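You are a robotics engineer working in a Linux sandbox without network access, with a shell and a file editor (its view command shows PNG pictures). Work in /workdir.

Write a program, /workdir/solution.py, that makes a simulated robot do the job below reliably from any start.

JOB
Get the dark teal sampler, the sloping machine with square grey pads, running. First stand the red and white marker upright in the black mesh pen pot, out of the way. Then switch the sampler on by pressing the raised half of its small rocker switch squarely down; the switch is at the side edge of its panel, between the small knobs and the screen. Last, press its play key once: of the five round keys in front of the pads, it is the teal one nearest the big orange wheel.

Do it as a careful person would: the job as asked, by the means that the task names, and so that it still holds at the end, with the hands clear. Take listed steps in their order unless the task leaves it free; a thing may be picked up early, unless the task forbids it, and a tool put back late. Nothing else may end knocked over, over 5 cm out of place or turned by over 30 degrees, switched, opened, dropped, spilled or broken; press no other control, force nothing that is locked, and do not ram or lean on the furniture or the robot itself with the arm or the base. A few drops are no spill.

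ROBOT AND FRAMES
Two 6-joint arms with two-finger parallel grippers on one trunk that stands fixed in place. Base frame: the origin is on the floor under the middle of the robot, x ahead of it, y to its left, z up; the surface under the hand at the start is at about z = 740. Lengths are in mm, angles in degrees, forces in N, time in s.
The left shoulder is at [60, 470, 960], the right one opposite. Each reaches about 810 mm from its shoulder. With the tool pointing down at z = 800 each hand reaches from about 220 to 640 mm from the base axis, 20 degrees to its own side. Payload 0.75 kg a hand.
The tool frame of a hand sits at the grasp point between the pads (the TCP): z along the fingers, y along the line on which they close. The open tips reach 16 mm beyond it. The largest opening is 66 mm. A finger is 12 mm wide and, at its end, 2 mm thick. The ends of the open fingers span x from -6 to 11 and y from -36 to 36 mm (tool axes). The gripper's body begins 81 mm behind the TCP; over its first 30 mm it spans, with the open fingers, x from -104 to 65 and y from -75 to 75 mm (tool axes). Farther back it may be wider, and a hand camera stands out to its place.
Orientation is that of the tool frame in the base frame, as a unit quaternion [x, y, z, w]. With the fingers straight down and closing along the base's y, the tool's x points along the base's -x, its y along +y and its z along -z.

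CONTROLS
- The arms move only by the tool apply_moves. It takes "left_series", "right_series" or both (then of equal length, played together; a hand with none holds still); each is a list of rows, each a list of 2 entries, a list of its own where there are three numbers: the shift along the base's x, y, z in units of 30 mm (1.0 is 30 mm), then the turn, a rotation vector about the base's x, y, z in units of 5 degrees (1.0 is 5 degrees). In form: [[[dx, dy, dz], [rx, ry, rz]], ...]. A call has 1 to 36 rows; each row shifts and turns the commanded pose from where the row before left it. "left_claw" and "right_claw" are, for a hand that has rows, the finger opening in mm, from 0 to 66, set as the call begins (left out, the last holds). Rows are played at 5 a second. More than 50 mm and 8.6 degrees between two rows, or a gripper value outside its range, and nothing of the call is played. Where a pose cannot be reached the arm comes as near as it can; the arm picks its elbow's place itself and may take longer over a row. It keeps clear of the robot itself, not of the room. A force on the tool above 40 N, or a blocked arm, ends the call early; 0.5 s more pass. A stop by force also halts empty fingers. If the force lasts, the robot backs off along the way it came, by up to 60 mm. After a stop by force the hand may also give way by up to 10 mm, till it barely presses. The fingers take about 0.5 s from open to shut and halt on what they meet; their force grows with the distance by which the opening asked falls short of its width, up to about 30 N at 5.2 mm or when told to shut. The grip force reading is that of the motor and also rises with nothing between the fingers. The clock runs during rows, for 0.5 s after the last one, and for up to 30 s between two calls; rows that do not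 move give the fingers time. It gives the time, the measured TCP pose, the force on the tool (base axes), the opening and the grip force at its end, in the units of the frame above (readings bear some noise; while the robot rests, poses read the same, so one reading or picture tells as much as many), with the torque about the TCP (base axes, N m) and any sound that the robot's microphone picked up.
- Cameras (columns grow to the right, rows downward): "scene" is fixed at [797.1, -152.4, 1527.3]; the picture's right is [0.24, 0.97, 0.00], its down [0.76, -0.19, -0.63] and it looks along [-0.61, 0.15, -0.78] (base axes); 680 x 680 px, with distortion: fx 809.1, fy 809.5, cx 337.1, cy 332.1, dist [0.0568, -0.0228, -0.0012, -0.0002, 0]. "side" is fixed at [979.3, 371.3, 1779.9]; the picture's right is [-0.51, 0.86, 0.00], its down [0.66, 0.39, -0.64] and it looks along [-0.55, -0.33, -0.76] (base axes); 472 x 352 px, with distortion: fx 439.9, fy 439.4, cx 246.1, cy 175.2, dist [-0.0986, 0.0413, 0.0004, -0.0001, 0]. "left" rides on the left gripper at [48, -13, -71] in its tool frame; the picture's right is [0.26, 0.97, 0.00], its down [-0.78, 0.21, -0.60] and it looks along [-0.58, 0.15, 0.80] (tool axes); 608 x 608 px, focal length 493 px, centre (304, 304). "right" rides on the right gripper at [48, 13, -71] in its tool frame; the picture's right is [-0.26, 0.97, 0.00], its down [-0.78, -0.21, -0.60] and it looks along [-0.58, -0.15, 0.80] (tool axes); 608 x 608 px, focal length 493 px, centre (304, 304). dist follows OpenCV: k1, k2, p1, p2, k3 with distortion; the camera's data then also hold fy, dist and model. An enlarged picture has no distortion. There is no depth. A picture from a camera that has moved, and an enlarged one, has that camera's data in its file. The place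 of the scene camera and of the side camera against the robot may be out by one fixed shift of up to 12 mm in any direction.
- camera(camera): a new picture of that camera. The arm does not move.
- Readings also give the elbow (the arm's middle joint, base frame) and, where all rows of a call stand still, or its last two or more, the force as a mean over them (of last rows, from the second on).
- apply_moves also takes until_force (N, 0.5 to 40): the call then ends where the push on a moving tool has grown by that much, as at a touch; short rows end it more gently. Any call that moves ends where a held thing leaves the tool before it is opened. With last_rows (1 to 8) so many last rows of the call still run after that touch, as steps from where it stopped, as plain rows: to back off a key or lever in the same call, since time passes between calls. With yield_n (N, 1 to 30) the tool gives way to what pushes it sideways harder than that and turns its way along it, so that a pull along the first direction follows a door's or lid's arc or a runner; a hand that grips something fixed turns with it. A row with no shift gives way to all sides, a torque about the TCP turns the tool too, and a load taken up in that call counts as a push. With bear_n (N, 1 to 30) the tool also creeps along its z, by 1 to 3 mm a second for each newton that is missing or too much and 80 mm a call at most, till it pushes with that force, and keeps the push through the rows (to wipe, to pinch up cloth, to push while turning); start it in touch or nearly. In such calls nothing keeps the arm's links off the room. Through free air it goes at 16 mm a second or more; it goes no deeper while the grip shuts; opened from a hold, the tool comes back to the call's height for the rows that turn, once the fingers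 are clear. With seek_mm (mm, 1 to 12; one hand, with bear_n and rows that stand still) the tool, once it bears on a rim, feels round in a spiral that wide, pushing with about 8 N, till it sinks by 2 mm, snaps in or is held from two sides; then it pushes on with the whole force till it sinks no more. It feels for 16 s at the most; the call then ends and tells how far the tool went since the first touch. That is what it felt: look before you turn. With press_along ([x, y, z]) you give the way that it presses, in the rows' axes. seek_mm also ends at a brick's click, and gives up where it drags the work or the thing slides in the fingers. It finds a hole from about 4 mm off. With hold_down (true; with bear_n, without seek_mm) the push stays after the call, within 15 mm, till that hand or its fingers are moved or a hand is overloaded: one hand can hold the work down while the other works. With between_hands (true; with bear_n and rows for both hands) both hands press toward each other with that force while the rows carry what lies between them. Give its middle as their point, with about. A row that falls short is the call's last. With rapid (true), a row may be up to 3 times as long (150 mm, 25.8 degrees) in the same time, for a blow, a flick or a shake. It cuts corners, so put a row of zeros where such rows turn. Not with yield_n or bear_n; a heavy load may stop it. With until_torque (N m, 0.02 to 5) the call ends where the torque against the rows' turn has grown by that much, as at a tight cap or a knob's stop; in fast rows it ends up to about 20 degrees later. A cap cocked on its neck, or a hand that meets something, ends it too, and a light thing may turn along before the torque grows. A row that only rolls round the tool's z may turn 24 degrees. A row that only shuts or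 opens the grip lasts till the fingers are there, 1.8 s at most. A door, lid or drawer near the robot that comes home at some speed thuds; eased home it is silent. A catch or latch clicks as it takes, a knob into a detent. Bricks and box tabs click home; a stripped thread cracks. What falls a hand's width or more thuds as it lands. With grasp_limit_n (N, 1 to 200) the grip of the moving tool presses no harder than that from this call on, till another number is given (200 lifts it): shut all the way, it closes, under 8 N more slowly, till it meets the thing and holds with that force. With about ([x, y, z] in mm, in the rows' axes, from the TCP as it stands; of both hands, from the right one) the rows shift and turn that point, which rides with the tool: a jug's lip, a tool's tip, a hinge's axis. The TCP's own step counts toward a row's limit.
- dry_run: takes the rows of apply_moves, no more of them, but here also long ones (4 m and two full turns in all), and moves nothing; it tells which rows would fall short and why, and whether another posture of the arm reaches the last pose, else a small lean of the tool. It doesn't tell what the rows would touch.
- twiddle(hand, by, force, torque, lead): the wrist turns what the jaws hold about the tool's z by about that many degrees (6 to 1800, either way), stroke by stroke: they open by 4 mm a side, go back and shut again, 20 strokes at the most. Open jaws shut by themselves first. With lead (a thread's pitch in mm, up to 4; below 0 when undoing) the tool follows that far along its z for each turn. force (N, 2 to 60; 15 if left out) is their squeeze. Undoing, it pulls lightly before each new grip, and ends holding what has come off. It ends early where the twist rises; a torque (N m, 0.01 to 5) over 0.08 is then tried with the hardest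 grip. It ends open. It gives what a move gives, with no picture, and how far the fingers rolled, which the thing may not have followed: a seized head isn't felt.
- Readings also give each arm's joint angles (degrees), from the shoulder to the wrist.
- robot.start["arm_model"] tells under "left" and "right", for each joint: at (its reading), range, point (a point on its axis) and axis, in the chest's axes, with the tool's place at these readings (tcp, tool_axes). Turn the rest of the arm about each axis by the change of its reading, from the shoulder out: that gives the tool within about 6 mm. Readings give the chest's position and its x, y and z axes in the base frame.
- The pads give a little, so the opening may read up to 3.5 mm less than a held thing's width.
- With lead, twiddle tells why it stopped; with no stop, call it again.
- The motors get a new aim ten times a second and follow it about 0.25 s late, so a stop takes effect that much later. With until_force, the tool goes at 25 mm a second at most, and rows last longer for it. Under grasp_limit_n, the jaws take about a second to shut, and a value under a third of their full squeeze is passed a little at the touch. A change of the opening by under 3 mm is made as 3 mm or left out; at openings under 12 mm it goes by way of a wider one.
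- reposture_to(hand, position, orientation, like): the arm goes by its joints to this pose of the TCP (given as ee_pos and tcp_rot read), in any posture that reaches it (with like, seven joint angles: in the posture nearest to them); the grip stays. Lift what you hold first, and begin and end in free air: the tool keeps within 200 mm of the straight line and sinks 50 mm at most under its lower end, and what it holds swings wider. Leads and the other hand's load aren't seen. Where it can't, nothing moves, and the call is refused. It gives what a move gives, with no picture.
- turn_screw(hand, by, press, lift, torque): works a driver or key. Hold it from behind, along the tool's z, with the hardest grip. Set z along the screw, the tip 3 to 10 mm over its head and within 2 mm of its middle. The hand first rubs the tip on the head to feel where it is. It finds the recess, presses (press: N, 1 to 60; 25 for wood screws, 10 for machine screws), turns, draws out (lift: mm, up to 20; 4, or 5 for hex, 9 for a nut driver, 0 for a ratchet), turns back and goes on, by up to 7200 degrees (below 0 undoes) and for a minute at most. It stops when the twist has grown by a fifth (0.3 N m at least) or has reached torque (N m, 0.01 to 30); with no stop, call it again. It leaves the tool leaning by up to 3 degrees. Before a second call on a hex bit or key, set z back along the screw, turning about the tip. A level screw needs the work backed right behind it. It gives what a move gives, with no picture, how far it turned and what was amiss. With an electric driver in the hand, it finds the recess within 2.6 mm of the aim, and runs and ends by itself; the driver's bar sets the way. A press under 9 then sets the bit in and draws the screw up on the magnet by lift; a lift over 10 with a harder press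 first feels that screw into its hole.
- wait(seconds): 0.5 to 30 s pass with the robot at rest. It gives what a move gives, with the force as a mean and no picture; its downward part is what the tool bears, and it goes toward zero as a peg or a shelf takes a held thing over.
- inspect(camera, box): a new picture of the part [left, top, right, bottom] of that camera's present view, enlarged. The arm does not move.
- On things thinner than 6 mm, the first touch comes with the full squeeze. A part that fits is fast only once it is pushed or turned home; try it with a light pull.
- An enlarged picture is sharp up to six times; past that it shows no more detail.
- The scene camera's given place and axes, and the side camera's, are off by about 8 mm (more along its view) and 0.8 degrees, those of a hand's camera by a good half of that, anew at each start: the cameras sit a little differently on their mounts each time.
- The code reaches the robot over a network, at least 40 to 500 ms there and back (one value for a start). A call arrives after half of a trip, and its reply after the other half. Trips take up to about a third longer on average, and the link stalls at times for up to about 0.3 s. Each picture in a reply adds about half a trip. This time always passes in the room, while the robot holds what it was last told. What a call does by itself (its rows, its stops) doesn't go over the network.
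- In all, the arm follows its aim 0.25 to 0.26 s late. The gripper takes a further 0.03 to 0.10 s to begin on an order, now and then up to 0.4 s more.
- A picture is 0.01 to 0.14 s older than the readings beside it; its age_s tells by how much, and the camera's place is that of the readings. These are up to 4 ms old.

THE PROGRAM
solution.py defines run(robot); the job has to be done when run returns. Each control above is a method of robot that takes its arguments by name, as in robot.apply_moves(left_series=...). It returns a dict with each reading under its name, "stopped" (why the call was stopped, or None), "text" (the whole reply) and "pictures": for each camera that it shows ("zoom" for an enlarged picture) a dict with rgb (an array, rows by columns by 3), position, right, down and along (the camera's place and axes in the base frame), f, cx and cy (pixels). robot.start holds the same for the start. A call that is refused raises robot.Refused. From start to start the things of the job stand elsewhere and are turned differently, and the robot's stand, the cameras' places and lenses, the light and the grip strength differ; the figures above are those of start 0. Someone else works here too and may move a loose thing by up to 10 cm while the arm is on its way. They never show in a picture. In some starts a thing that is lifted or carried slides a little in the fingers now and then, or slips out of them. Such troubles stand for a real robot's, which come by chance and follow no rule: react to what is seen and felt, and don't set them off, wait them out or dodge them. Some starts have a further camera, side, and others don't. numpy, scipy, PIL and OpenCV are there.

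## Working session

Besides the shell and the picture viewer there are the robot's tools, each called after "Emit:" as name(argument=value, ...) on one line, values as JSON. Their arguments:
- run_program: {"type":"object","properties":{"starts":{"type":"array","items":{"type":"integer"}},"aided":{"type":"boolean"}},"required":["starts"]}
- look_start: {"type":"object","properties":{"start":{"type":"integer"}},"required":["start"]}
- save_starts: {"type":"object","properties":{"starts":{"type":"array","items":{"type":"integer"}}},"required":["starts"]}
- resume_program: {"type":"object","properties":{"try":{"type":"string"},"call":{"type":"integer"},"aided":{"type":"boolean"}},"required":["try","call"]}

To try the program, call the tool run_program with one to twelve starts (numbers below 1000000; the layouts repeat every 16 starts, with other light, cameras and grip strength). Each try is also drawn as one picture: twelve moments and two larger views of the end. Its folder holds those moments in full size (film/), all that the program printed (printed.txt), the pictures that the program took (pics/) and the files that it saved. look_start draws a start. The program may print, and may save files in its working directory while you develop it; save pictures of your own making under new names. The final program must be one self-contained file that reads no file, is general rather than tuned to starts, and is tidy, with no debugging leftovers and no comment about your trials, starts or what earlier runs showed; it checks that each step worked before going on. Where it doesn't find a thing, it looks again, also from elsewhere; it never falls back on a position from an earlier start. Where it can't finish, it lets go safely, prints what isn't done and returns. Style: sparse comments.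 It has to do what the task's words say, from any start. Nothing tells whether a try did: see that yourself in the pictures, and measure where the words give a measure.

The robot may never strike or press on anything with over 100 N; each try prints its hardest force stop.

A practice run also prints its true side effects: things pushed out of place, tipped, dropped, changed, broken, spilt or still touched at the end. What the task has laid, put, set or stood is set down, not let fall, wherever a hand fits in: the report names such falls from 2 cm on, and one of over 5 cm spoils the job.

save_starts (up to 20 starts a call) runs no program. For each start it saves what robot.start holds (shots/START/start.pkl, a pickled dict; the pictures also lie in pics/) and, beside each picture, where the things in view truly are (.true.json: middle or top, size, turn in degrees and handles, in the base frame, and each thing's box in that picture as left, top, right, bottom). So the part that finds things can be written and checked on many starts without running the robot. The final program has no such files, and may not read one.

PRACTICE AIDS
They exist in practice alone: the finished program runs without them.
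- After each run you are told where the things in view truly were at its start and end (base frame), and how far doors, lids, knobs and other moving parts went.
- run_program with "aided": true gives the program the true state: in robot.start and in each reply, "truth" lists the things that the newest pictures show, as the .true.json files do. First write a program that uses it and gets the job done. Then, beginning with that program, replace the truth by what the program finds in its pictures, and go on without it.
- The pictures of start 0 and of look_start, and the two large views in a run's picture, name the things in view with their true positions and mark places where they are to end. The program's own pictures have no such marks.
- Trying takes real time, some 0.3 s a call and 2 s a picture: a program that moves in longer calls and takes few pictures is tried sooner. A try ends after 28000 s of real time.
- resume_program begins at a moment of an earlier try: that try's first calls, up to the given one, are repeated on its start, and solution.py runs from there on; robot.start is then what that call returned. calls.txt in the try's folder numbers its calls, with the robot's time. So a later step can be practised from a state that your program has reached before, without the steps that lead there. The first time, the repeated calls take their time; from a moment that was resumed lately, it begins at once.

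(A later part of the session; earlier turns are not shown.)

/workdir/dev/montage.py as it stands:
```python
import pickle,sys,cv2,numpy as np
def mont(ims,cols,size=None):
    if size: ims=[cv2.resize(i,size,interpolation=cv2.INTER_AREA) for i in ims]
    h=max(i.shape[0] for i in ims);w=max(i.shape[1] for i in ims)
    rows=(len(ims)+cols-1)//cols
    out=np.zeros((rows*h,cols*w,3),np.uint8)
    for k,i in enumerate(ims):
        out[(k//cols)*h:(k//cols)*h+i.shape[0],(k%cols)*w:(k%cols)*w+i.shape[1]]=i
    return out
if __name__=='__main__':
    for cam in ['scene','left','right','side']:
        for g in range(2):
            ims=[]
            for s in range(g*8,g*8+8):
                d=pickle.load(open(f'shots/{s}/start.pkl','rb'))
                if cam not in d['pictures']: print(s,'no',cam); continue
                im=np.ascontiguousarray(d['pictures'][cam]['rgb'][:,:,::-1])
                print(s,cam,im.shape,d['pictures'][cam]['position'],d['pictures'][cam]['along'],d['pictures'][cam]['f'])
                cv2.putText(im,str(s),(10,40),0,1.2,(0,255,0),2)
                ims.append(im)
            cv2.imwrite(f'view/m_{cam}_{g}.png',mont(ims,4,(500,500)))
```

View /workdir/view/m_scene_0.png

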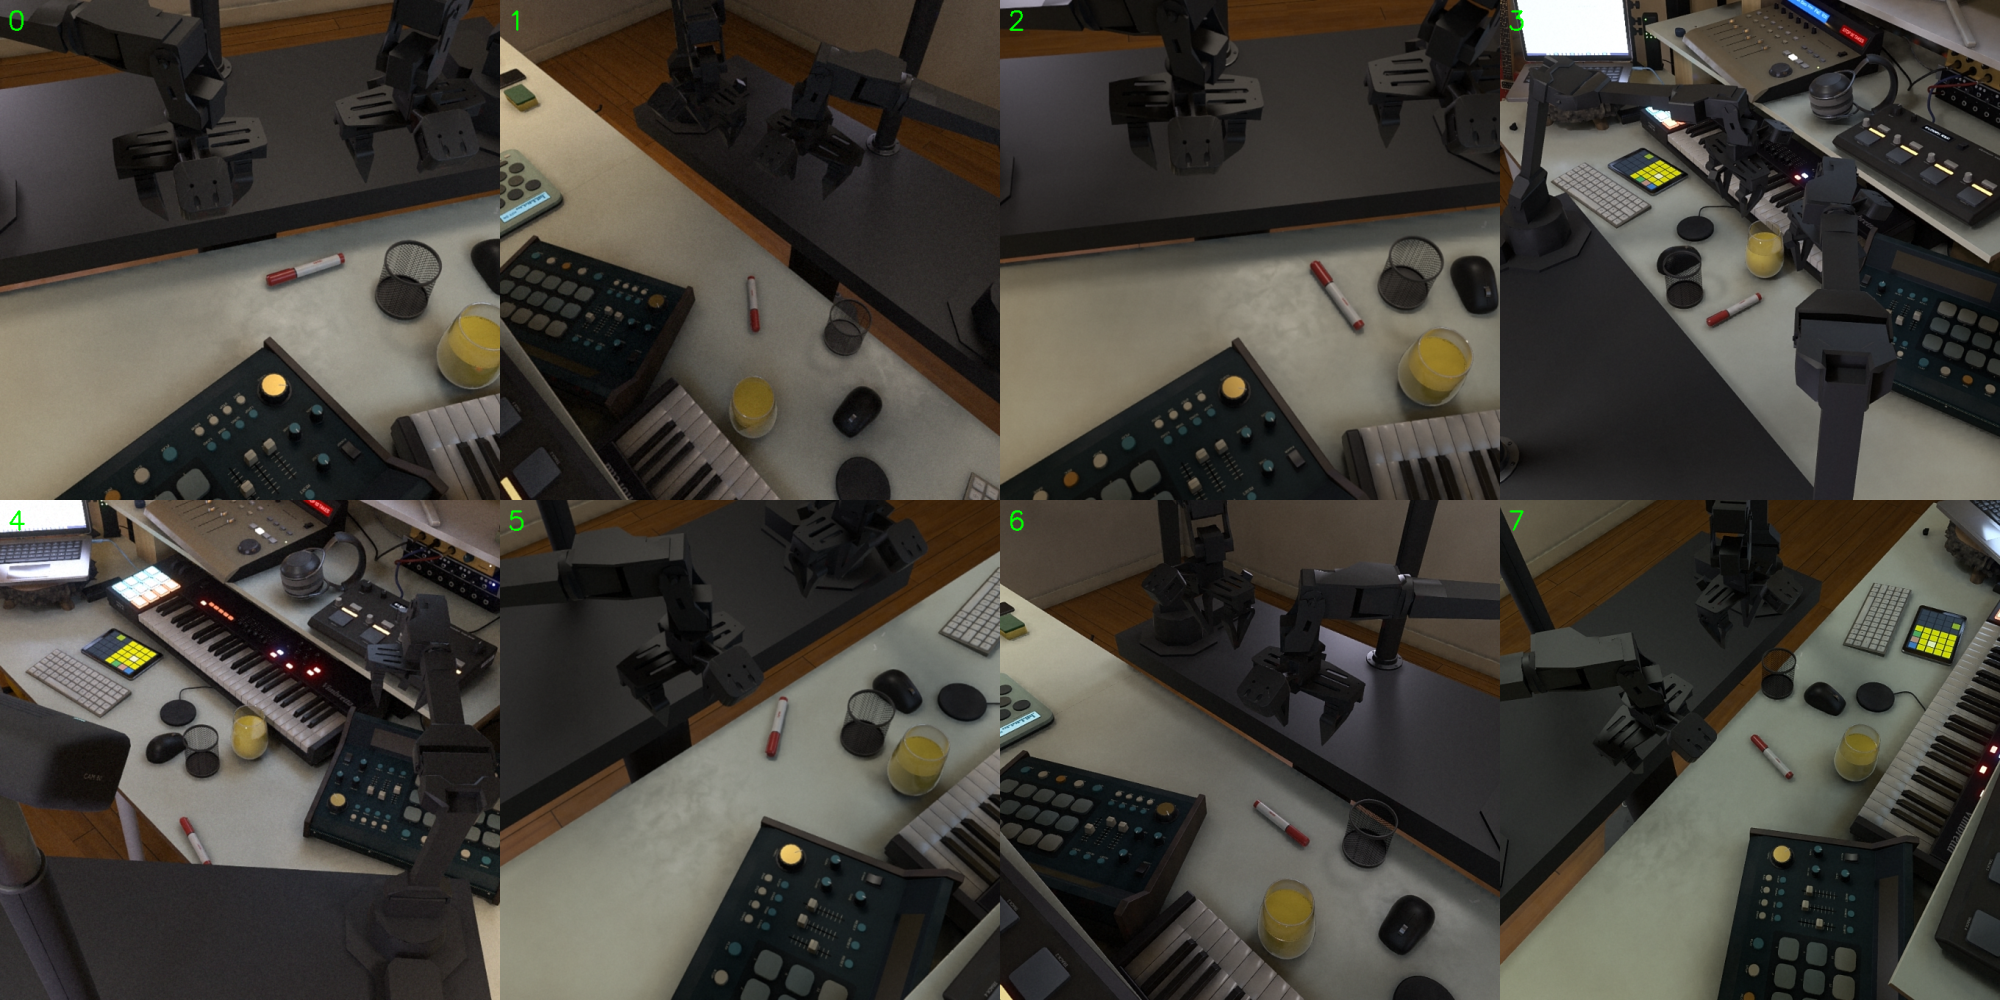

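View /workdir/view/m_scene_1.png

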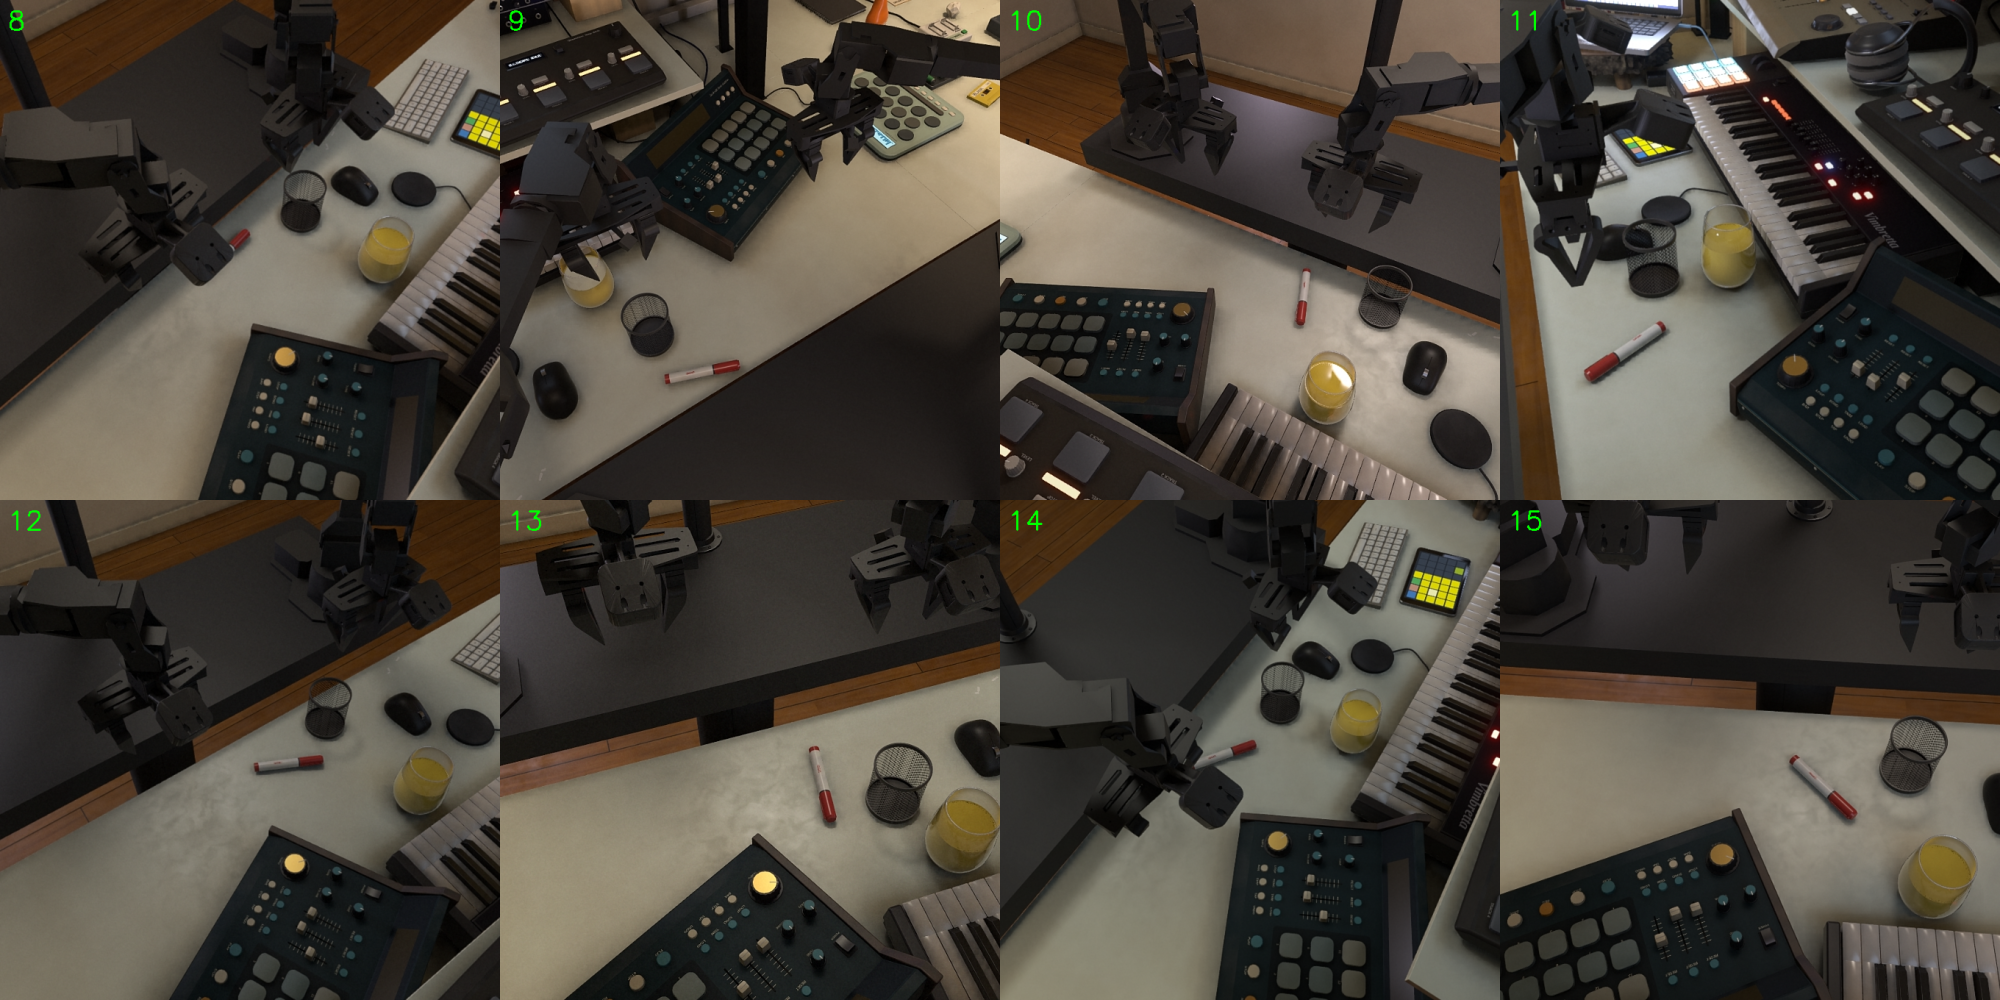

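```bash
cd /workdir; cat > dev/truth.py <<'E'
import json,glob,pickle,numpy as np
def truth(s):
    T={}
    for f in glob.glob(f'/workdir/shots/{s}/pics/*.true.json'):
        for t in json.load(open(f))['things']:
            n=t['name']+('_top' if 'top' in t else '')
            T[n]=t
    return T
if __name__=='__main__':
    names=set()
    for s in range(16):
        T=truth(s); names|=set(T)
        d=pickle.load(open(f'shots/{s}/start.pkl','rb'))
        m=T.get('marker pen');p=T.get('pen pot');sw=T.get('sampler power switch');k=T.get('sampler play key');w=T.get('sampler tempo wheel')
        print(s,'M',m and (m['centre'],m['yaw'],m['size']),'P',p and (p['centre'],p['size']))
        print('    SW',sw and (sw['centre'],sw['handles'],sw['axis'],sw['now']),'K',k and (k['handles'],k['axis']),'W',w and w['handles'])
        print('    L',d['left_ee_pos'],d['left_opening'],'R',d['right_ee_pos'],d['right_opening'],d['chest position'],d['arm_model']['left']['point'][1])
    print(names)
E
python3 dev/truth.py
```

```text
0 M ([245.0, 64.0, 749.0], -83.0, [135.0, 20.0, 18.0]) P ([332.0, 196.0, 789.0], [80.0, 80.0, 98.0])
    SW ([568.0, 17.0, 822.0], [[567.0, 16.0, 825.0]], [-0.42, 0.91, 0.0], -12.0) K ([[514.0, -196.0, 809.0]], [0.09, 0.04, -1.0]) W [[464.0, -50.0, 816.0]]
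    L [330.5, 127.1, 1044.5] 66.0 R [335.6, -112.2, 1044.7] 66.0 [0.0, 0.1, 959.9] [60.0, 470.0, 0.0]
1 M ([346.0, 64.0, 749.0], 50.0, [135.0, 20.0, 18.0]) P ([265.0, 255.0, 789.0], [80.0, 80.0, 98.0])
    SW ([618.0, 17.0, 822.0], [[617.0, 16.0, 825.0]], [-0.42, 0.91, 0.0], -12.0) K ([[563.0, -196.0, 809.0]], [0.09, 0.04, -1.0]) W [[514.0, -50.0, 816.0]]
    L [268.4, 110.3, 1103.8] 66.0 R [266.4, -114.5, 1073.8] 66.0 [0.1, 0.2, 960.0] [60.0, 470.0, 0.0]
2 M ([304.0, 139.0, 749.0], -158.0, [135.0, 20.0, 18.0]) P ([305.0, 251.0, 789.0], [80.0, 80.0, 98.0])
    SW ([568.0, 17.0, 822.0], [[567.0, 16.0, 825.0]], [-0.42, 0.91, 0.0], -12.0) K ([[513.0, -196.0, 809.0]], [0.09, 0.04, -1.0]) W [[464.0, -50.0, 816.0]]
    L [302.4, 184.5, 1104.7] 66.0 R [281.7, -70.2, 1097.0] 66.0 [0.1, -0.1, 960.0] [60.0, 470.0, 0.0]
3 M ([333.0, 116.0, 749.0], -179.0, [135.0, 20.0, 18.0]) P ([272.0, 219.0, 789.0], [80.0, 80.0, 98.0])
    SW ([568.0, -33.0, 822.0], [[567.0, -34.0, 825.0]], [-0.42, 0.91, 0.0], -12.0) K ([[514.0, -246.0, 809.0]], [0.09, 0.04, -1.0]) W [[464.0, -100.0, 816.0]]
    L [336.4, 110.8, 1044.5] 66.0 R [328.6, -132.9, 1045.0] 66.0 [-0.1, 0.1, 960.0] [60.0, 470.0, 0.0]
4 M ([288.0, -66.0, 749.0], 31.0, [135.0, 20.0, 18.0]) P None
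    SW ([484.0, -389.0, 822.0], [[483.0, -389.0, 825.0]], [0.34, 0.94, 0.0], -12.0) K ([[295.0, -502.0, 809.0]], [0.09, -0.03, -1.0]) W None
    L [396.6, 469.5, 1105.3] 66.1 R [367.2, -448.4, 1109.3] 66.1 [0.1, -0.1, 960.0] [60.0, 470.0, 0.0]
5 M ([281.0, 127.0, 749.0], -51.0, [135.0, 20.0, 18.0]) P ([401.0, 235.0, 789.0], [80.0, 80.0, 98.0])
    SW ([618.0, 17.0, 822.0], [[617.0, 16.0, 825.0]], [-0.42, 0.91, 0.0], -12.0) K ([[564.0, -196.0, 809.0]], [0.09, 0.04, -1.0]) W [[514.0, -50.0, 816.0]]
    L [309.1, 172.5, 1071.8] 66.0 R [340.7, -96.0, 1044.8] 66.0 [-0.1, 0.2, 960.1] [60.0, 470.0, 0.0]
6 M ([303.0, 91.0, 749.0], 87.0, [135.0, 20.0, 18.0]) P ([238.0, 241.0, 789.0], [80.0, 80.0, 98.0])
    SW ([568.0, 17.0, 822.0], [[567.0, 16.0, 825.0]], [-0.42, 0.91, 0.0], -12.0) K ([[514.0, -196.0, 809.0]], [0.09, 0.04, -1.0]) W [[464.0, -50.0, 816.0]]
    L [327.7, 134.2, 1044.6] 66.0 R [276.1, -89.2, 1081.7] 66.0 [0.1, 0.1, 960.1] [60.0, 470.0, 0.0]
7 M ([354.0, 106.0, 749.0], 163.0, [135.0, 20.0, 18.0]) P ([246.0, 290.0, 789.0], [80.0, 80.0, 98.0])
    SW ([618.0, -33.0, 822.0], [[617.0, -34.0, 825.0]], [-0.42, 0.91, 0.0], -12.0) K ([[563.0, -246.0, 809.0]], [0.09, 0.04, -1.0]) W [[514.0, -100.0, 816.0]]
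    L [271.8, 103.0, 1074.9] 65.9 R [314.6, -162.8, 1045.7] 65.9 [-0.1, 0.0, 960.1] [60.0, 470.0, 0.0]
8 M ([231.0, 61.0, 749.0], 93.0, [135.0, 20.0, 18.0]) P ([278.0, 234.0, 789.0], [80.0, 80.0, 98.0])
    SW ([568.0, 17.0, 822.0], [[567.0, 16.0, 825.0]], [-0.42, 0.91, 0.0], -12.0) K ([[514.0, -196.0, 809.0]], [0.09, 0.04, -1.0]) W [[464.0, -50.0, 816.0]]
    L [329.4, 130.2, 1045.6] 66.0 R [321.5, -148.1, 1045.6] 66.0 [-0.2, 0.1, 960.0] [60.0, 470.0, 0.0]
9 M ([253.0, 185.0, 749.0], -110.0, [135.0, 20.0, 18.0]) P ([368.0, 230.0, 789.0], [80.0, 80.0, 98.0])
    SW ([618.0, 67.0, 822.0], [[617.0, 66.0, 825.0]], [-0.42, 0.91, 0.0], -12.0) K ([[564.0, -146.0, 809.0]], [0.09, 0.04, -1.0]) W [[514.0, 0.0, 816.0]]
    L [342.5, 239.5, 1046.3] 66.0 R [335.9, -112.6, 1045.4] 66.0 [-0.2, -0.2, 960.1] [60.0, 470.0, 0.0]
10 M ([278.0, 63.0, 749.0], 19.0, [135.0, 20.0, 18.0]) P ([235.0, 211.0, 789.0], [80.0, 80.0, 98.0])
    SW ([568.0, -33.0, 822.0], [[567.0, -34.0, 825.0]], [-0.42, 0.91, 0.0], -12.0) K ([[514.0, -246.0, 809.0]], [0.09, 0.04, -1.0]) W [[464.0, -100.0, 816.0]]
    L [329.6, 130.3, 1045.1] 66.0 R [326.7, -135.9, 1045.6] 66.0 [0.0, -0.1, 960.1] [60.0, 470.0, 0.0]
11 M ([325.0, 118.0, 749.0], -151.0, [135.0, 20.0, 18.0]) P ([398.0, 262.0, 789.0], [80.0, 80.0, 98.0])
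    SW ([618.0, 17.0, 822.0], [[617.0, 16.0, 825.0]], [-0.42, 0.91, 0.0], -12.0) K ([[564.0, -196.0, 809.0]], [0.09, 0.04, -1.0]) W [[514.0, -50.0, 816.0]]
    L [264.2, 119.9, 1089.4] 66.0 R [280.6, -71.5, 1074.8] 66.0 [0.0, 0.0, 960.0] [60.0, 470.0, 0.0]
12 M ([324.0, 140.0, 749.0], 63.0, [135.0, 20.0, 18.0]) P ([283.0, 266.0, 789.0], [80.0, 80.0, 98.0])
    SW ([618.0, 67.0, 822.0], [[617.0, 66.0, 825.0]], [-0.42, 0.91, 0.0], -12.0) K ([[564.0, -146.0, 809.0]], [0.09, 0.04, -1.0]) W [[514.0, 0.0, 816.0]]
    L [347.3, 233.9, 1046.0] 65.9 R [334.7, -114.8, 1044.8] 65.9 [-0.0, -0.0, 960.0] [60.0, 470.0, 0.0]
13 M ([351.0, 47.0, 749.0], -10.0, [135.0, 20.0, 18.0]) P ([411.0, 141.0, 789.0], [80.0, 80.0, 98.0])
    SW ([618.0, -33.0, 822.0], [[617.0, -34.0, 825.0]], [-0.42, 0.91, 0.0], -12.0) K ([[564.0, -246.0, 809.0]], [0.09, 0.04, -1.0]) W [[514.0, -100.0, 816.0]]
    L [326.8, 136.9, 1045.2] 66.0 R [303.6, -183.0, 1099.7] 66.0 [0.0, -0.1, 960.0] [60.0, 470.0, 0.0]
14 M ([277.0, 17.0, 749.0], 55.0, [135.0, 20.0, 18.0]) P ([310.0, 177.0, 789.0], [80.0, 80.0, 98.0])
    SW ([568.0, -33.0, 822.0], [[567.0, -34.0, 825.0]], [-0.42, 0.91, 0.0], -12.0) K ([[513.0, -246.0, 809.0]], [0.09, 0.04, -1.0]) W [[464.0, -100.0, 816.0]]
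    L [335.8, 113.5, 1045.6] 66.0 R [356.2, -219.1, 1045.6] 66.0 [-0.1, -0.2, 960.0] [60.0, 470.0, 0.0]
15 M ([360.0, 39.0, 749.0], 45.0, [135.0, 20.0, 18.0]) P ([317.0, 171.0, 789.0], [80.0, 80.0, 98.0])
    SW ([618.0, -33.0, 822.0], [[617.0, -34.0, 825.0]], [-0.42, 0.91, 0.0], -12.0) K ([[564.0, -246.0, 809.0]], [0.09, 0.04, -1.0]) W [[514.0, -100.0, 816.0]]
    L [320.3, 151.9, 1045.4] 65.9 R [304.8, -180.9, 1126.0] 65.9 [0.1, 0.2, 959.9] [60.0, 470.0, 0.0]
{'sampler undo key', 'midi keyboard high g key', 'midi keyboard high d key', 'sampler play key', 'midi keyboard high b key', 'sampler tempo wheel', 'drinking glass', 'marker pen', 'sampler decay slider', 'sampler bar key', 'sampler attack slider', 'sampler volume knob', 'sampler loop key', 'looper track four key', 'sampler trim key', 'sampler power switch', 'midi keyboard high a key', 'sampler song key', 'sampler record gain knob', 'pen pot_top', 'computer mouse', 'sampler tune knob', 'pen pot', 'sampler step key', 'looper track three key', 'sampler load key', 'sampler decay reset key', 'sampler filter slider', 'computer mouse scroll wheel', 'sampler tap key'}
```

View /workdir/view/m_right_0.png

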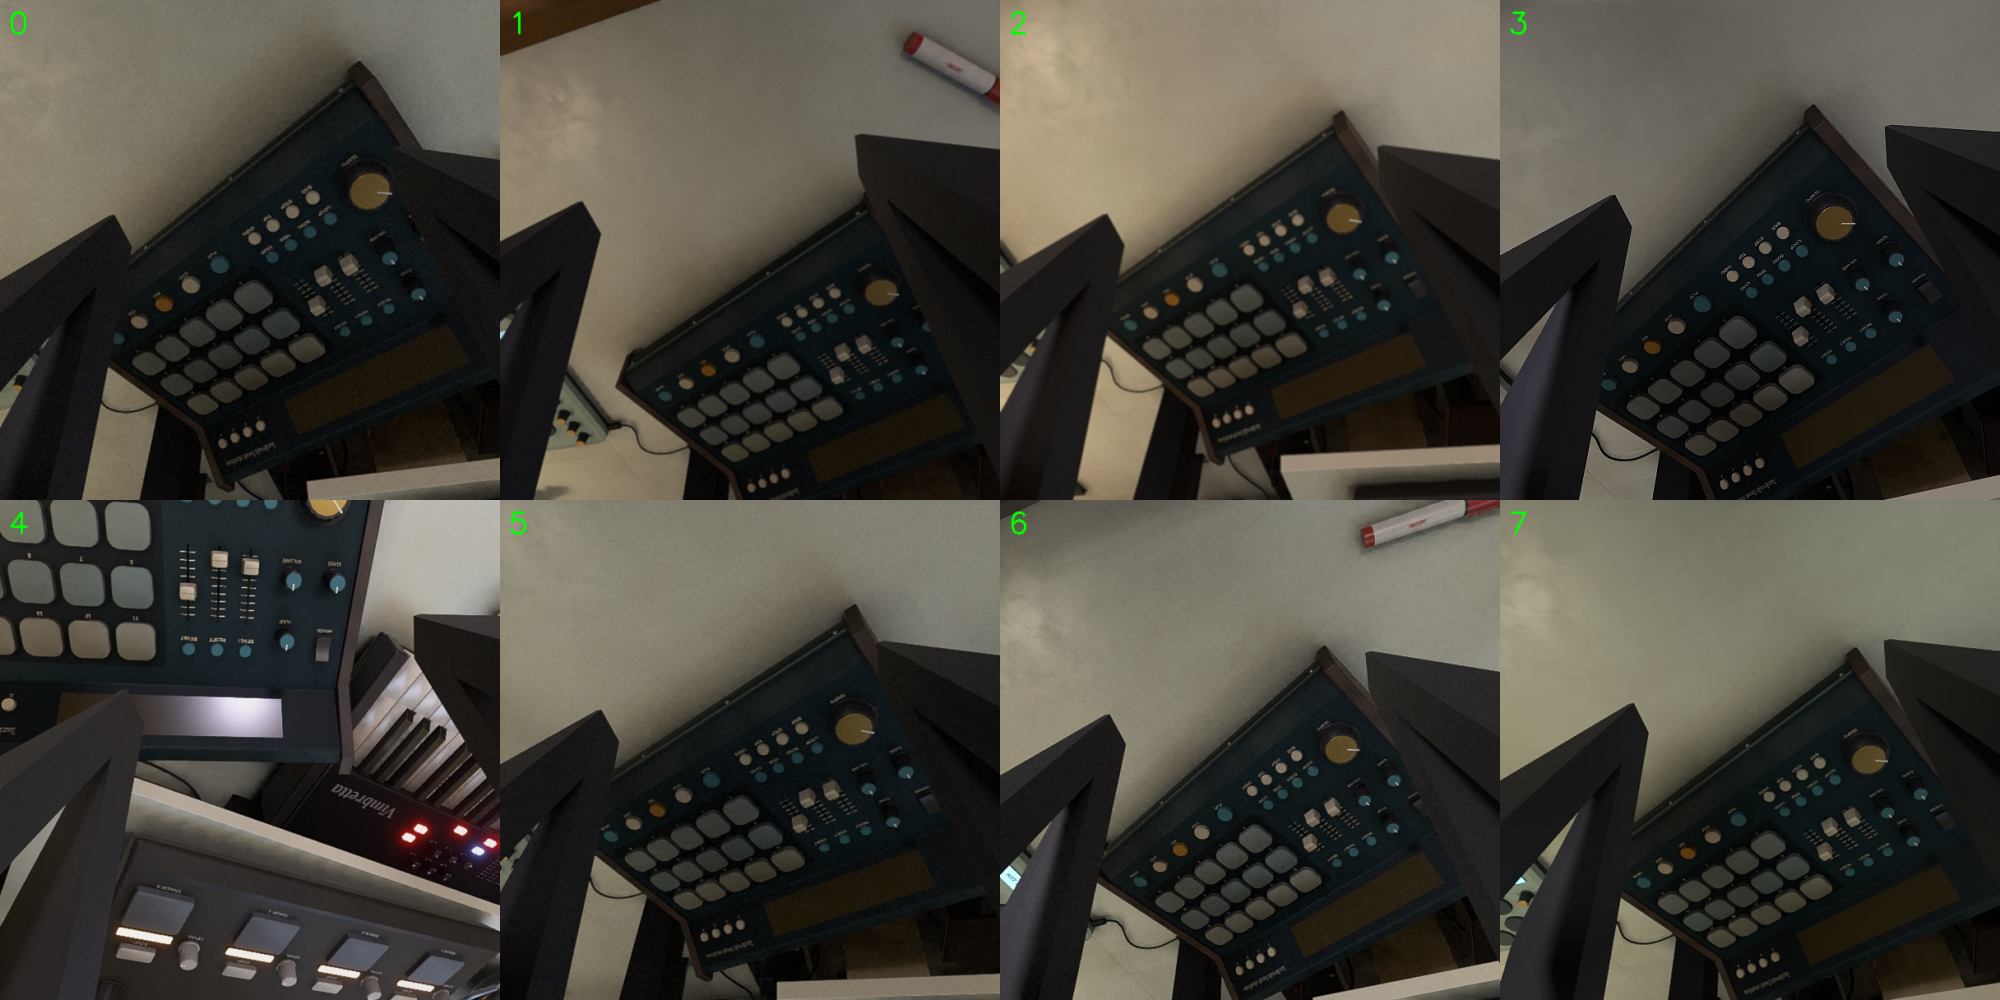

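Emit:
look_start(start=4)

```text
clock: 0.0
left_ee_pos: [396.6, 469.5, 1105.3]
left_tcp_rot: [0.0, 1.0, 0.0, -0.005]
left_force: [0.6, 1.0, 0.9]
left_moment: [-0.03, 0.02, 0.01]
left_opening: 66.1
left_grip_force: 0.0
left_joint angles: [0.1, -3.4, 0.0, 85.4, 0.0, 98.7, 0.1]
left_elbow: [101.9, 470.2, 1263.1]
right_ee_pos: [367.2, -448.4, 1109.3]
right_tcp_rot: [-0.001, 1.0, -0.002, -0.004]
right_force: [0.1, 0.2, 0.3]
right_moment: [-0.04, 0.03, -0.01]
right_opening: 66.1
right_grip_force: 0.1
right_joint angles: [4.1, -8.8, 0.0, 90.5, -0.1, 98.9, 4.0]
right_elbow: [72.8, -469.1, 1265.8]
chest position: [0.1, -0.1, 960.0]
chest axes: [[1.0, 0.0, 0.0], [0.0, 1.0, 0.0], [0.0, 0.0, 1.0]]
pictures: runs/002_start4/pics/000_scene.png, runs/002_start4/pics/000_right.png, runs/002_start4/pics/000_left.png, runs/002_start4/pics/000_side.png
```

Emit:
save_starts(starts=[16,17,18,19,20,21,22,23,24,25,26,27,28,29,30,31,36,52,68,84])

```text
shots/16: start.pkl, pics/000_scene.true.json, pics/000_right.true.json, pics/000_left.true.json, pics/000_side.true.json
shots/17: start.pkl, pics/000_scene.true.json, pics/000_right.true.json, pics/000_left.true.json, pics/000_side.true.json
shots/18: start.pkl, pics/000_scene.true.json, pics/000_right.true.json, pics/000_left.true.json, pics/000_side.true.json
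shots/19: start.pkl, pics/000_scene.true.json, pics/000_right.true.json, pics/000_left.true.json, pics/000_side.true.json
shots/20: start.pkl, pics/000_scene.true.json, pics/000_right.true.json, pics/000_left.true.json, pics/000_side.true.json
shots/21: start.pkl, pics/000_scene.true.json, pics/000_right.true.json, pics/000_left.true.json, pics/000_side.true.json
shots/22: start.pkl, pics/000_scene.true.json, pics/000_right.true.json, pics/000_left.true.json, pics/000_side.true.json
shots/23: start.pkl, pics/000_scene.true.json, pics/000_right.true.json, pics/000_left.true.json, pics/000_side.true.json
shots/24: start.pkl, pics/000_scene.true.json, pics/000_right.true.json, pics/000_left.true.json, pics/000_side.true.json
shots/25: start.pkl, pics/000_scene.true.json, pics/000_right.true.json, pics/000_left.true.json, pics/000_side.true.json
shots/26: start.pkl, pics/000_scene.true.json, pics/000_right.true.json, pics/000_left.true.json, pics/000_side.true.json
shots/27: start.pkl, pics/000_scene.true.json, pics/000_right.true.json, pics/000_left.true.json, pics/000_side.true.json
shots/28: start.pkl, pics/000_scene.true.json, pics/000_right.true.json, pics/000_left.true.json, pics/000_side.true.json
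shots/29: start.pkl, pics/000_scene.true.json, pics/000_right.true.json, pics/000_left.true.json, pics/000_side.true.json
shots/30: start.pkl, pics/000_scene.true.json, pics/000_right.true.json, pics/000_left.true.json, pics/000_side.true.json
shots/31: start.pkl, pics/000_scene.true.json, pics/000_right.true.json, pics/000_left.true.json, pics/000_side.true.json
shots/36: start.pkl, pics/000_scene.true.json, pics/000_right.true.json, pics/000_left.true.json, pics/000_side.true.json
shots/52: start.pkl, pics/000_scene.true.json, pics/000_right.true.json, pics/000_left.true.json, pics/000_side.true.json
shots/68: start.pkl, pics/000_scene.true.json, pics/000_right.true.json, pics/000_left.true.json, pics/000_side.true.json
shots/84: start.pkl, pics/000_scene.true.json, pics/000_right.true.json, pics/000_left.true.json, pics/000_side.true.json
```

View /workdir/runs/002_start4/pics/000_scene.png

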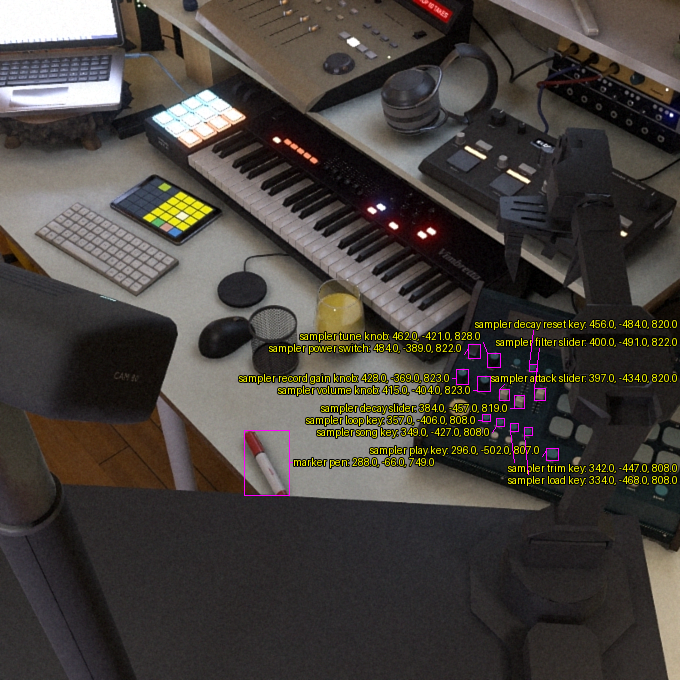

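```bash
cd /workdir; python3 - <<'E'
import sys; sys.path.insert(0,'dev')
from truth import *
for s in list(range(16,32))+[36,52,68,84]:
    T=truth(s)
    d=pickle.load(open(f'shots/{s}/start.pkl','rb'))
    m=T.get('marker pen');p=T.get('pen pot');sw=T.get('sampler power switch');g=T.get('drinking glass')
    print(s,'M',m and (m['centre'],m['yaw']),'P',p and (p['centre']),'SW',sw and sw['centre'],'G',g and (g['centre'],g['size']),list(d['pictures']),d['pictures']['scene']['position'],d['pictures']['scene']['rgb'].shape)
for s in range(16):
    T=truth(s)
    print(s,[(n,T[n]['centre'],T[n].get('size')) for n in T if n in('drinking glass','computer mouse')])
A={}
for s in list(range(0,32)):
    for n,t in truth(s).items():
        if s%16!=4 and 'sampler' in n and n not in A:
            sw=np.array(truth(s)['sampler power switch']['centre'])
            A[n]=(np.array(t['centre'])-sw+[568,17,822],np.array(t['handles'][0])-sw+[568,17,822])
for n in A: print(n,A[n])
E
```

```text
16 M ([245.0, 64.0, 749.0], -83.0) P [332.0, 196.0, 789.0] SW [568.0, 17.0, 822.0] G ([466.0, 236.0, 799.0], [90.0, 88.0, 119.0]) ['scene', 'right', 'left', 'side'] [ 605.9 -591.1 1335.6] (680, 680, 3)
17 M ([346.0, 64.0, 749.0], 50.0) P [265.0, 255.0, 789.0] SW [618.0, 17.0, 822.0] G None ['scene', 'right', 'left', 'side'] [ 854.9  285.  1512.4] (680, 680, 3)
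18 M ([304.0, 139.0, 749.0], -158.0) P None SW [568.0, 17.0, 822.0] G None ['scene', 'right', 'left', 'side'] [ 837.4 -121.1 1511.2] (680, 680, 3)
19 M ([333.0, 116.0, 749.0], -179.0) P [272.0, 219.0, 789.0] SW [568.0, -33.0, 822.0] G ([466.0, 186.0, 799.0], [90.0, 88.0, 119.0]) ['scene', 'right', 'left', 'side'] [ 731.6  297.7 1558.6] (680, 680, 3)
20 M ([288.0, -66.0, 749.0], 31.0) P None SW [484.0, -389.0, 822.0] G None ['scene', 'right', 'left', 'side'] [ 849.1 -350.3 1495.1] (680, 680, 3)
21 M ([281.0, 127.0, 749.0], -51.0) P None SW [618.0, 17.0, 822.0] G None ['scene', 'right', 'left', 'side'] [ 759.8 -421.1 1453.6] (680, 680, 3)
22 M ([303.0, 91.0, 749.0], 87.0) P [238.0, 241.0, 789.0] SW [568.0, 17.0, 822.0] G ([466.0, 236.0, 799.0], [90.0, 88.0, 119.0]) ['scene', 'right', 'left', 'side'] [ 719.2 -291.5 1540.5] (680, 680, 3)
23 M ([354.0, 106.0, 749.0], 163.0) P [246.0, 290.0, 789.0] SW [618.0, -33.0, 822.0] G ([516.0, 186.0, 799.0], [90.0, 88.0, 119.0]) ['scene', 'right', 'left', 'side'] [ 208.7 -702.2 1360.7] (680, 680, 3)
24 M ([231.0, 61.0, 749.0], 93.0) P [278.0, 234.0, 789.0] SW [568.0, 17.0, 822.0] G ([466.0, 236.0, 799.0], [90.0, 88.0, 119.0]) ['scene', 'right', 'left', 'side'] [ 865.2  660.1 1716.4] (680, 680, 3)
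25 M ([253.0, 185.0, 749.0], -111.0) P [368.0, 230.0, 789.0] SW [618.0, 67.0, 822.0] G ([516.0, 286.0, 799.0], [90.0, 88.0, 119.0]) ['scene', 'right', 'left', 'side'] [ 250.3 -574.6 1443.5] (680, 680, 3)
26 M ([278.0, 63.0, 749.0], 19.0) P None SW [568.0, -33.0, 822.0] G None ['scene', 'right', 'left', 'side'] [ 809.7  332.6 1472.6] (680, 680, 3)
27 M ([325.0, 118.0, 749.0], -151.0) P [398.0, 262.0, 789.0] SW [618.0, 17.0, 822.0] G ([516.0, 236.0, 799.0], [90.0, 88.0, 119.0]) ['scene', 'right', 'left', 'side'] [ 823.7  114.3 1587.8] (680, 680, 3)
28 M ([324.0, 140.0, 749.0], 63.0) P [283.0, 266.0, 789.0] SW [618.0, 67.0, 822.0] G None ['scene', 'right', 'left', 'side'] [ 908.    18.6 1481.5] (680, 680, 3)
29 M ([351.0, 47.0, 749.0], -10.0) P [411.0, 141.0, 789.0] SW [618.0, -33.0, 822.0] G ([516.0, 186.0, 799.0], [90.0, 88.0, 119.0]) ['scene', 'right', 'left', 'side'] [ 909.3  323.6 1351.9] (680, 680, 3)
30 M ([277.0, 17.0, 749.0], 55.0) P [310.0, 177.0, 789.0] SW [568.0, -33.0, 822.0] G ([466.0, 186.0, 799.0], [90.0, 88.0, 119.0]) ['scene', 'right', 'left', 'side'] [ 850.2  506.5 1799.7] (680, 680, 3)
31 M ([360.0, 39.0, 749.0], 45.0) P [317.0, 171.0, 789.0] SW [618.0, -33.0, 822.0] G ([516.0, 186.0, 799.0], [90.0, 88.0, 119.0]) ['scene', 'right', 'left', 'side'] [ 724.6 -524.8 1426.5] (680, 680, 3)
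36 M ([288.0, -66.0, 749.0], 31.0) P None SW [484.0, -389.0, 822.0] G None ['scene', 'right', 'left', 'side'] [ 610.9 -910.8 1918. ] (680, 680, 3)
52 M ([288.0, -66.0, 749.0], 31.0) P [512.0, -55.0, 789.0] SW [484.0, -389.0, 822.0] G None ['scene', 'right', 'left', 'side'] [ -46.1 -790.5 1351.7] (680, 680, 3)
68 M ([288.0, -66.0, 749.0], 31.0) P None SW [484.0, -389.0, 822.0] G None ['scene', 'right', 'left', 'side'] [ 949.2 -144.2 1900.6] (680, 680, 3)
84 M ([288.0, -66.0, 749.0], 31.0) P None SW [484.0, -389.0, 822.0] G None ['scene', 'right', 'left', 'side'] [ 644.2 -673.7 1646.7] (680, 680, 3)
0 []
1 []
2 [('drinking glass', [466.0, 236.0, 799.0], [90.0, 88.0, 119.0])]
3 [('drinking glass', [466.0, 186.0, 799.0], [90.0, 88.0, 119.0])]
4 []
5 []
6 [('drinking glass', [466.0, 236.0, 799.0], [90.0, 88.0, 119.0])]
7 []
8 [('drinking glass', [466.0, 236.0, 799.0], [90.0, 88.0, 119.0])]
9 [('drinking glass', [516.0, 286.0, 799.0], [90.0, 88.0, 119.0])]
10 [('drinking glass', [466.0, 186.0, 799.0], [90.0, 88.0, 119.0])]
11 []
12 [('drinking glass', [516.0, 286.0, 799.0], [90.0, 88.0, 119.0]), ('computer mouse', [365.0, 419.0, 761.0], [62.0, 106.0, 43.0])]
13 [('drinking glass', [516.0, 186.0, 799.0], [90.0, 88.0, 119.0]), ('computer mouse', [365.0, 319.0, 761.0], [62.0, 106.0, 43.0])]
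14 [('drinking glass', [466.0, 186.0, 799.0], [90.0, 88.0, 119.0])]
15 [('drinking glass', [516.0, 186.0, 799.0], [90.0, 88.0, 119.0]), ('computer mouse', [365.0, 319.0, 761.0], [62.0, 106.0, 43.0])]
sampler power switch (array([568.,  17., 822.]), array([567.,  16., 825.]))
sampler play key (array([ 514., -196.,  807.]), array([ 514., -196.,  809.]))
sampler tempo wheel (array([464., -50., 814.]), array([464., -50., 816.]))
sampler bar key (array([466., -96., 806.]), array([466., -96., 807.]))
sampler step key (array([ 475., -116.,  806.]), array([ 475., -116.,  807.]))
sampler tap key (array([ 485., -135.,  806.]), array([ 484., -136.,  807.]))
sampler loop key (array([490., -85., 808.]), array([489., -85., 810.]))
sampler song key (array([ 499., -105.,  808.]), array([ 499., -105.,  810.]))
sampler undo key (array([ 494., -155.,  806.]), array([ 494., -155.,  807.]))
sampler trim key (array([ 508., -125.,  808.]), array([ 508., -125.,  810.]))
sampler load key (array([ 517., -144.,  808.]), array([ 517., -145.,  810.]))
sampler record gain knob (array([513.,  -8., 823.]), array([513.,  -8., 824.]))
sampler volume knob (array([529., -42., 823.]), array([529., -42., 824.]))
sampler attack slider (array([538., -77., 820.]), array([538., -77., 821.]))
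sampler decay slider (array([ 545., -102.,  819.]), array([ 545., -102.,  821.]))
```

```bash
cd /workdir; cat > dev/cam.py <<'E'
import numpy as np,cv2,pickle,json
def K(p): return np.array([[p['f'],0,p['cx']],[0,p.get('fy',p['f']),p['cy']],[0,0,1.]])
def Rw(p):
    R=np.array([p['right'],p['down'],p['along']],float).T
    u,_,v=np.linalg.svd(R); return u@v
def proj(p,X):
    X=np.atleast_2d(np.asarray(X,float)); c=(X-np.array(p['position']))@Rw(p)
    return cv2.projectPoints(c,np.zeros(3),np.zeros(3),K(p),np.array(p.get('dist',np.zeros(5)),float))[0].reshape(-1,2)
def ray(p,uv):
    uv=np.asarray(uv,float).reshape(-1,1,2)
    n=cv2.undistortPoints(uv,K(p),np.array(p.get('dist',np.zeros(5)),float)).reshape(-1,2)
    d=np.c_[n,np.ones(len(n))]@Rw(p).T
    return d/np.linalg.norm(d,axis=1)[:,None]
def onz(p,uv,z):
    d=ray(p,uv);o=np.array(p['position']);return o+d*((z-o[2])/d[:,2])[:,None]
def ortho(p,z,x0=0,x1=900,y0=-650,y1=650,s=1.0):
    xs=np.arange(x1,x0,-1/s);ys=np.arange(y1,y0,-1/s)
    X,Y=np.meshgrid(xs,ys,indexing='ij')
    P=np.stack([X,Y,np.full_like(X,z)],-1).reshape(-1,3)
    c=(P-np.array(p['position']))@Rw(p)
    n=c[:,:2]/c[:,2:]
    k=np.array(p.get('dist',np.zeros(5)));r2=(n**2).sum(1)
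    m=n*(1+k[0]*r2+k[1]*r2**2)[:,None]
    uv=m*[p['f'],p.get('fy',p['f'])]+[p['cx'],p['cy']]
    uv[(c[:,2]<=0)|(r2>1.2)]=-10
    uv=uv.reshape(X.shape+(2,)).astype(np.float32)
    return cv2.remap(p['rgb'],uv[...,0],uv[...,1],cv2.INTER_LINEAR)
def load(s): return pickle.load(open(f'/workdir/shots/{s}/start.pkl','rb'))
def bgr(im,g=1.0):
    im=np.ascontiguousarray(im[:,:,::-1])
    return (255*(im/255.)**g).astype(np.uint8) if g!=1 else im
E
python3 - <<'E'
import sys; sys.path.insert(0,'dev')
from cam import *
from montage import mont
ims=[]
for s,z in [(0,833),(9,833),(6,833),(3,833)]:
    p=load(s)['pictures']['scene']
    im=bgr(ortho(p,z,-100,500,-650,650,0.7),0.6)
    for x in range(-100,500,50):
        cv2.line(im,(0,int((500-x)*.7)),(20,int((500-x)*.7)),(0,255,0),1); cv2.putText(im,str(x),(22,int((500-x)*.7)+4),0,.4,(0,255,0))
    for x in (150,200): cv2.line(im,(60,int((500-x)*.7)),(910,int((500-x)*.7)),(0,255,255),1)
    ims.append(im)
cv2.imwrite('view/a.png',mont(ims,2))
E
```

```text
(no output)
```

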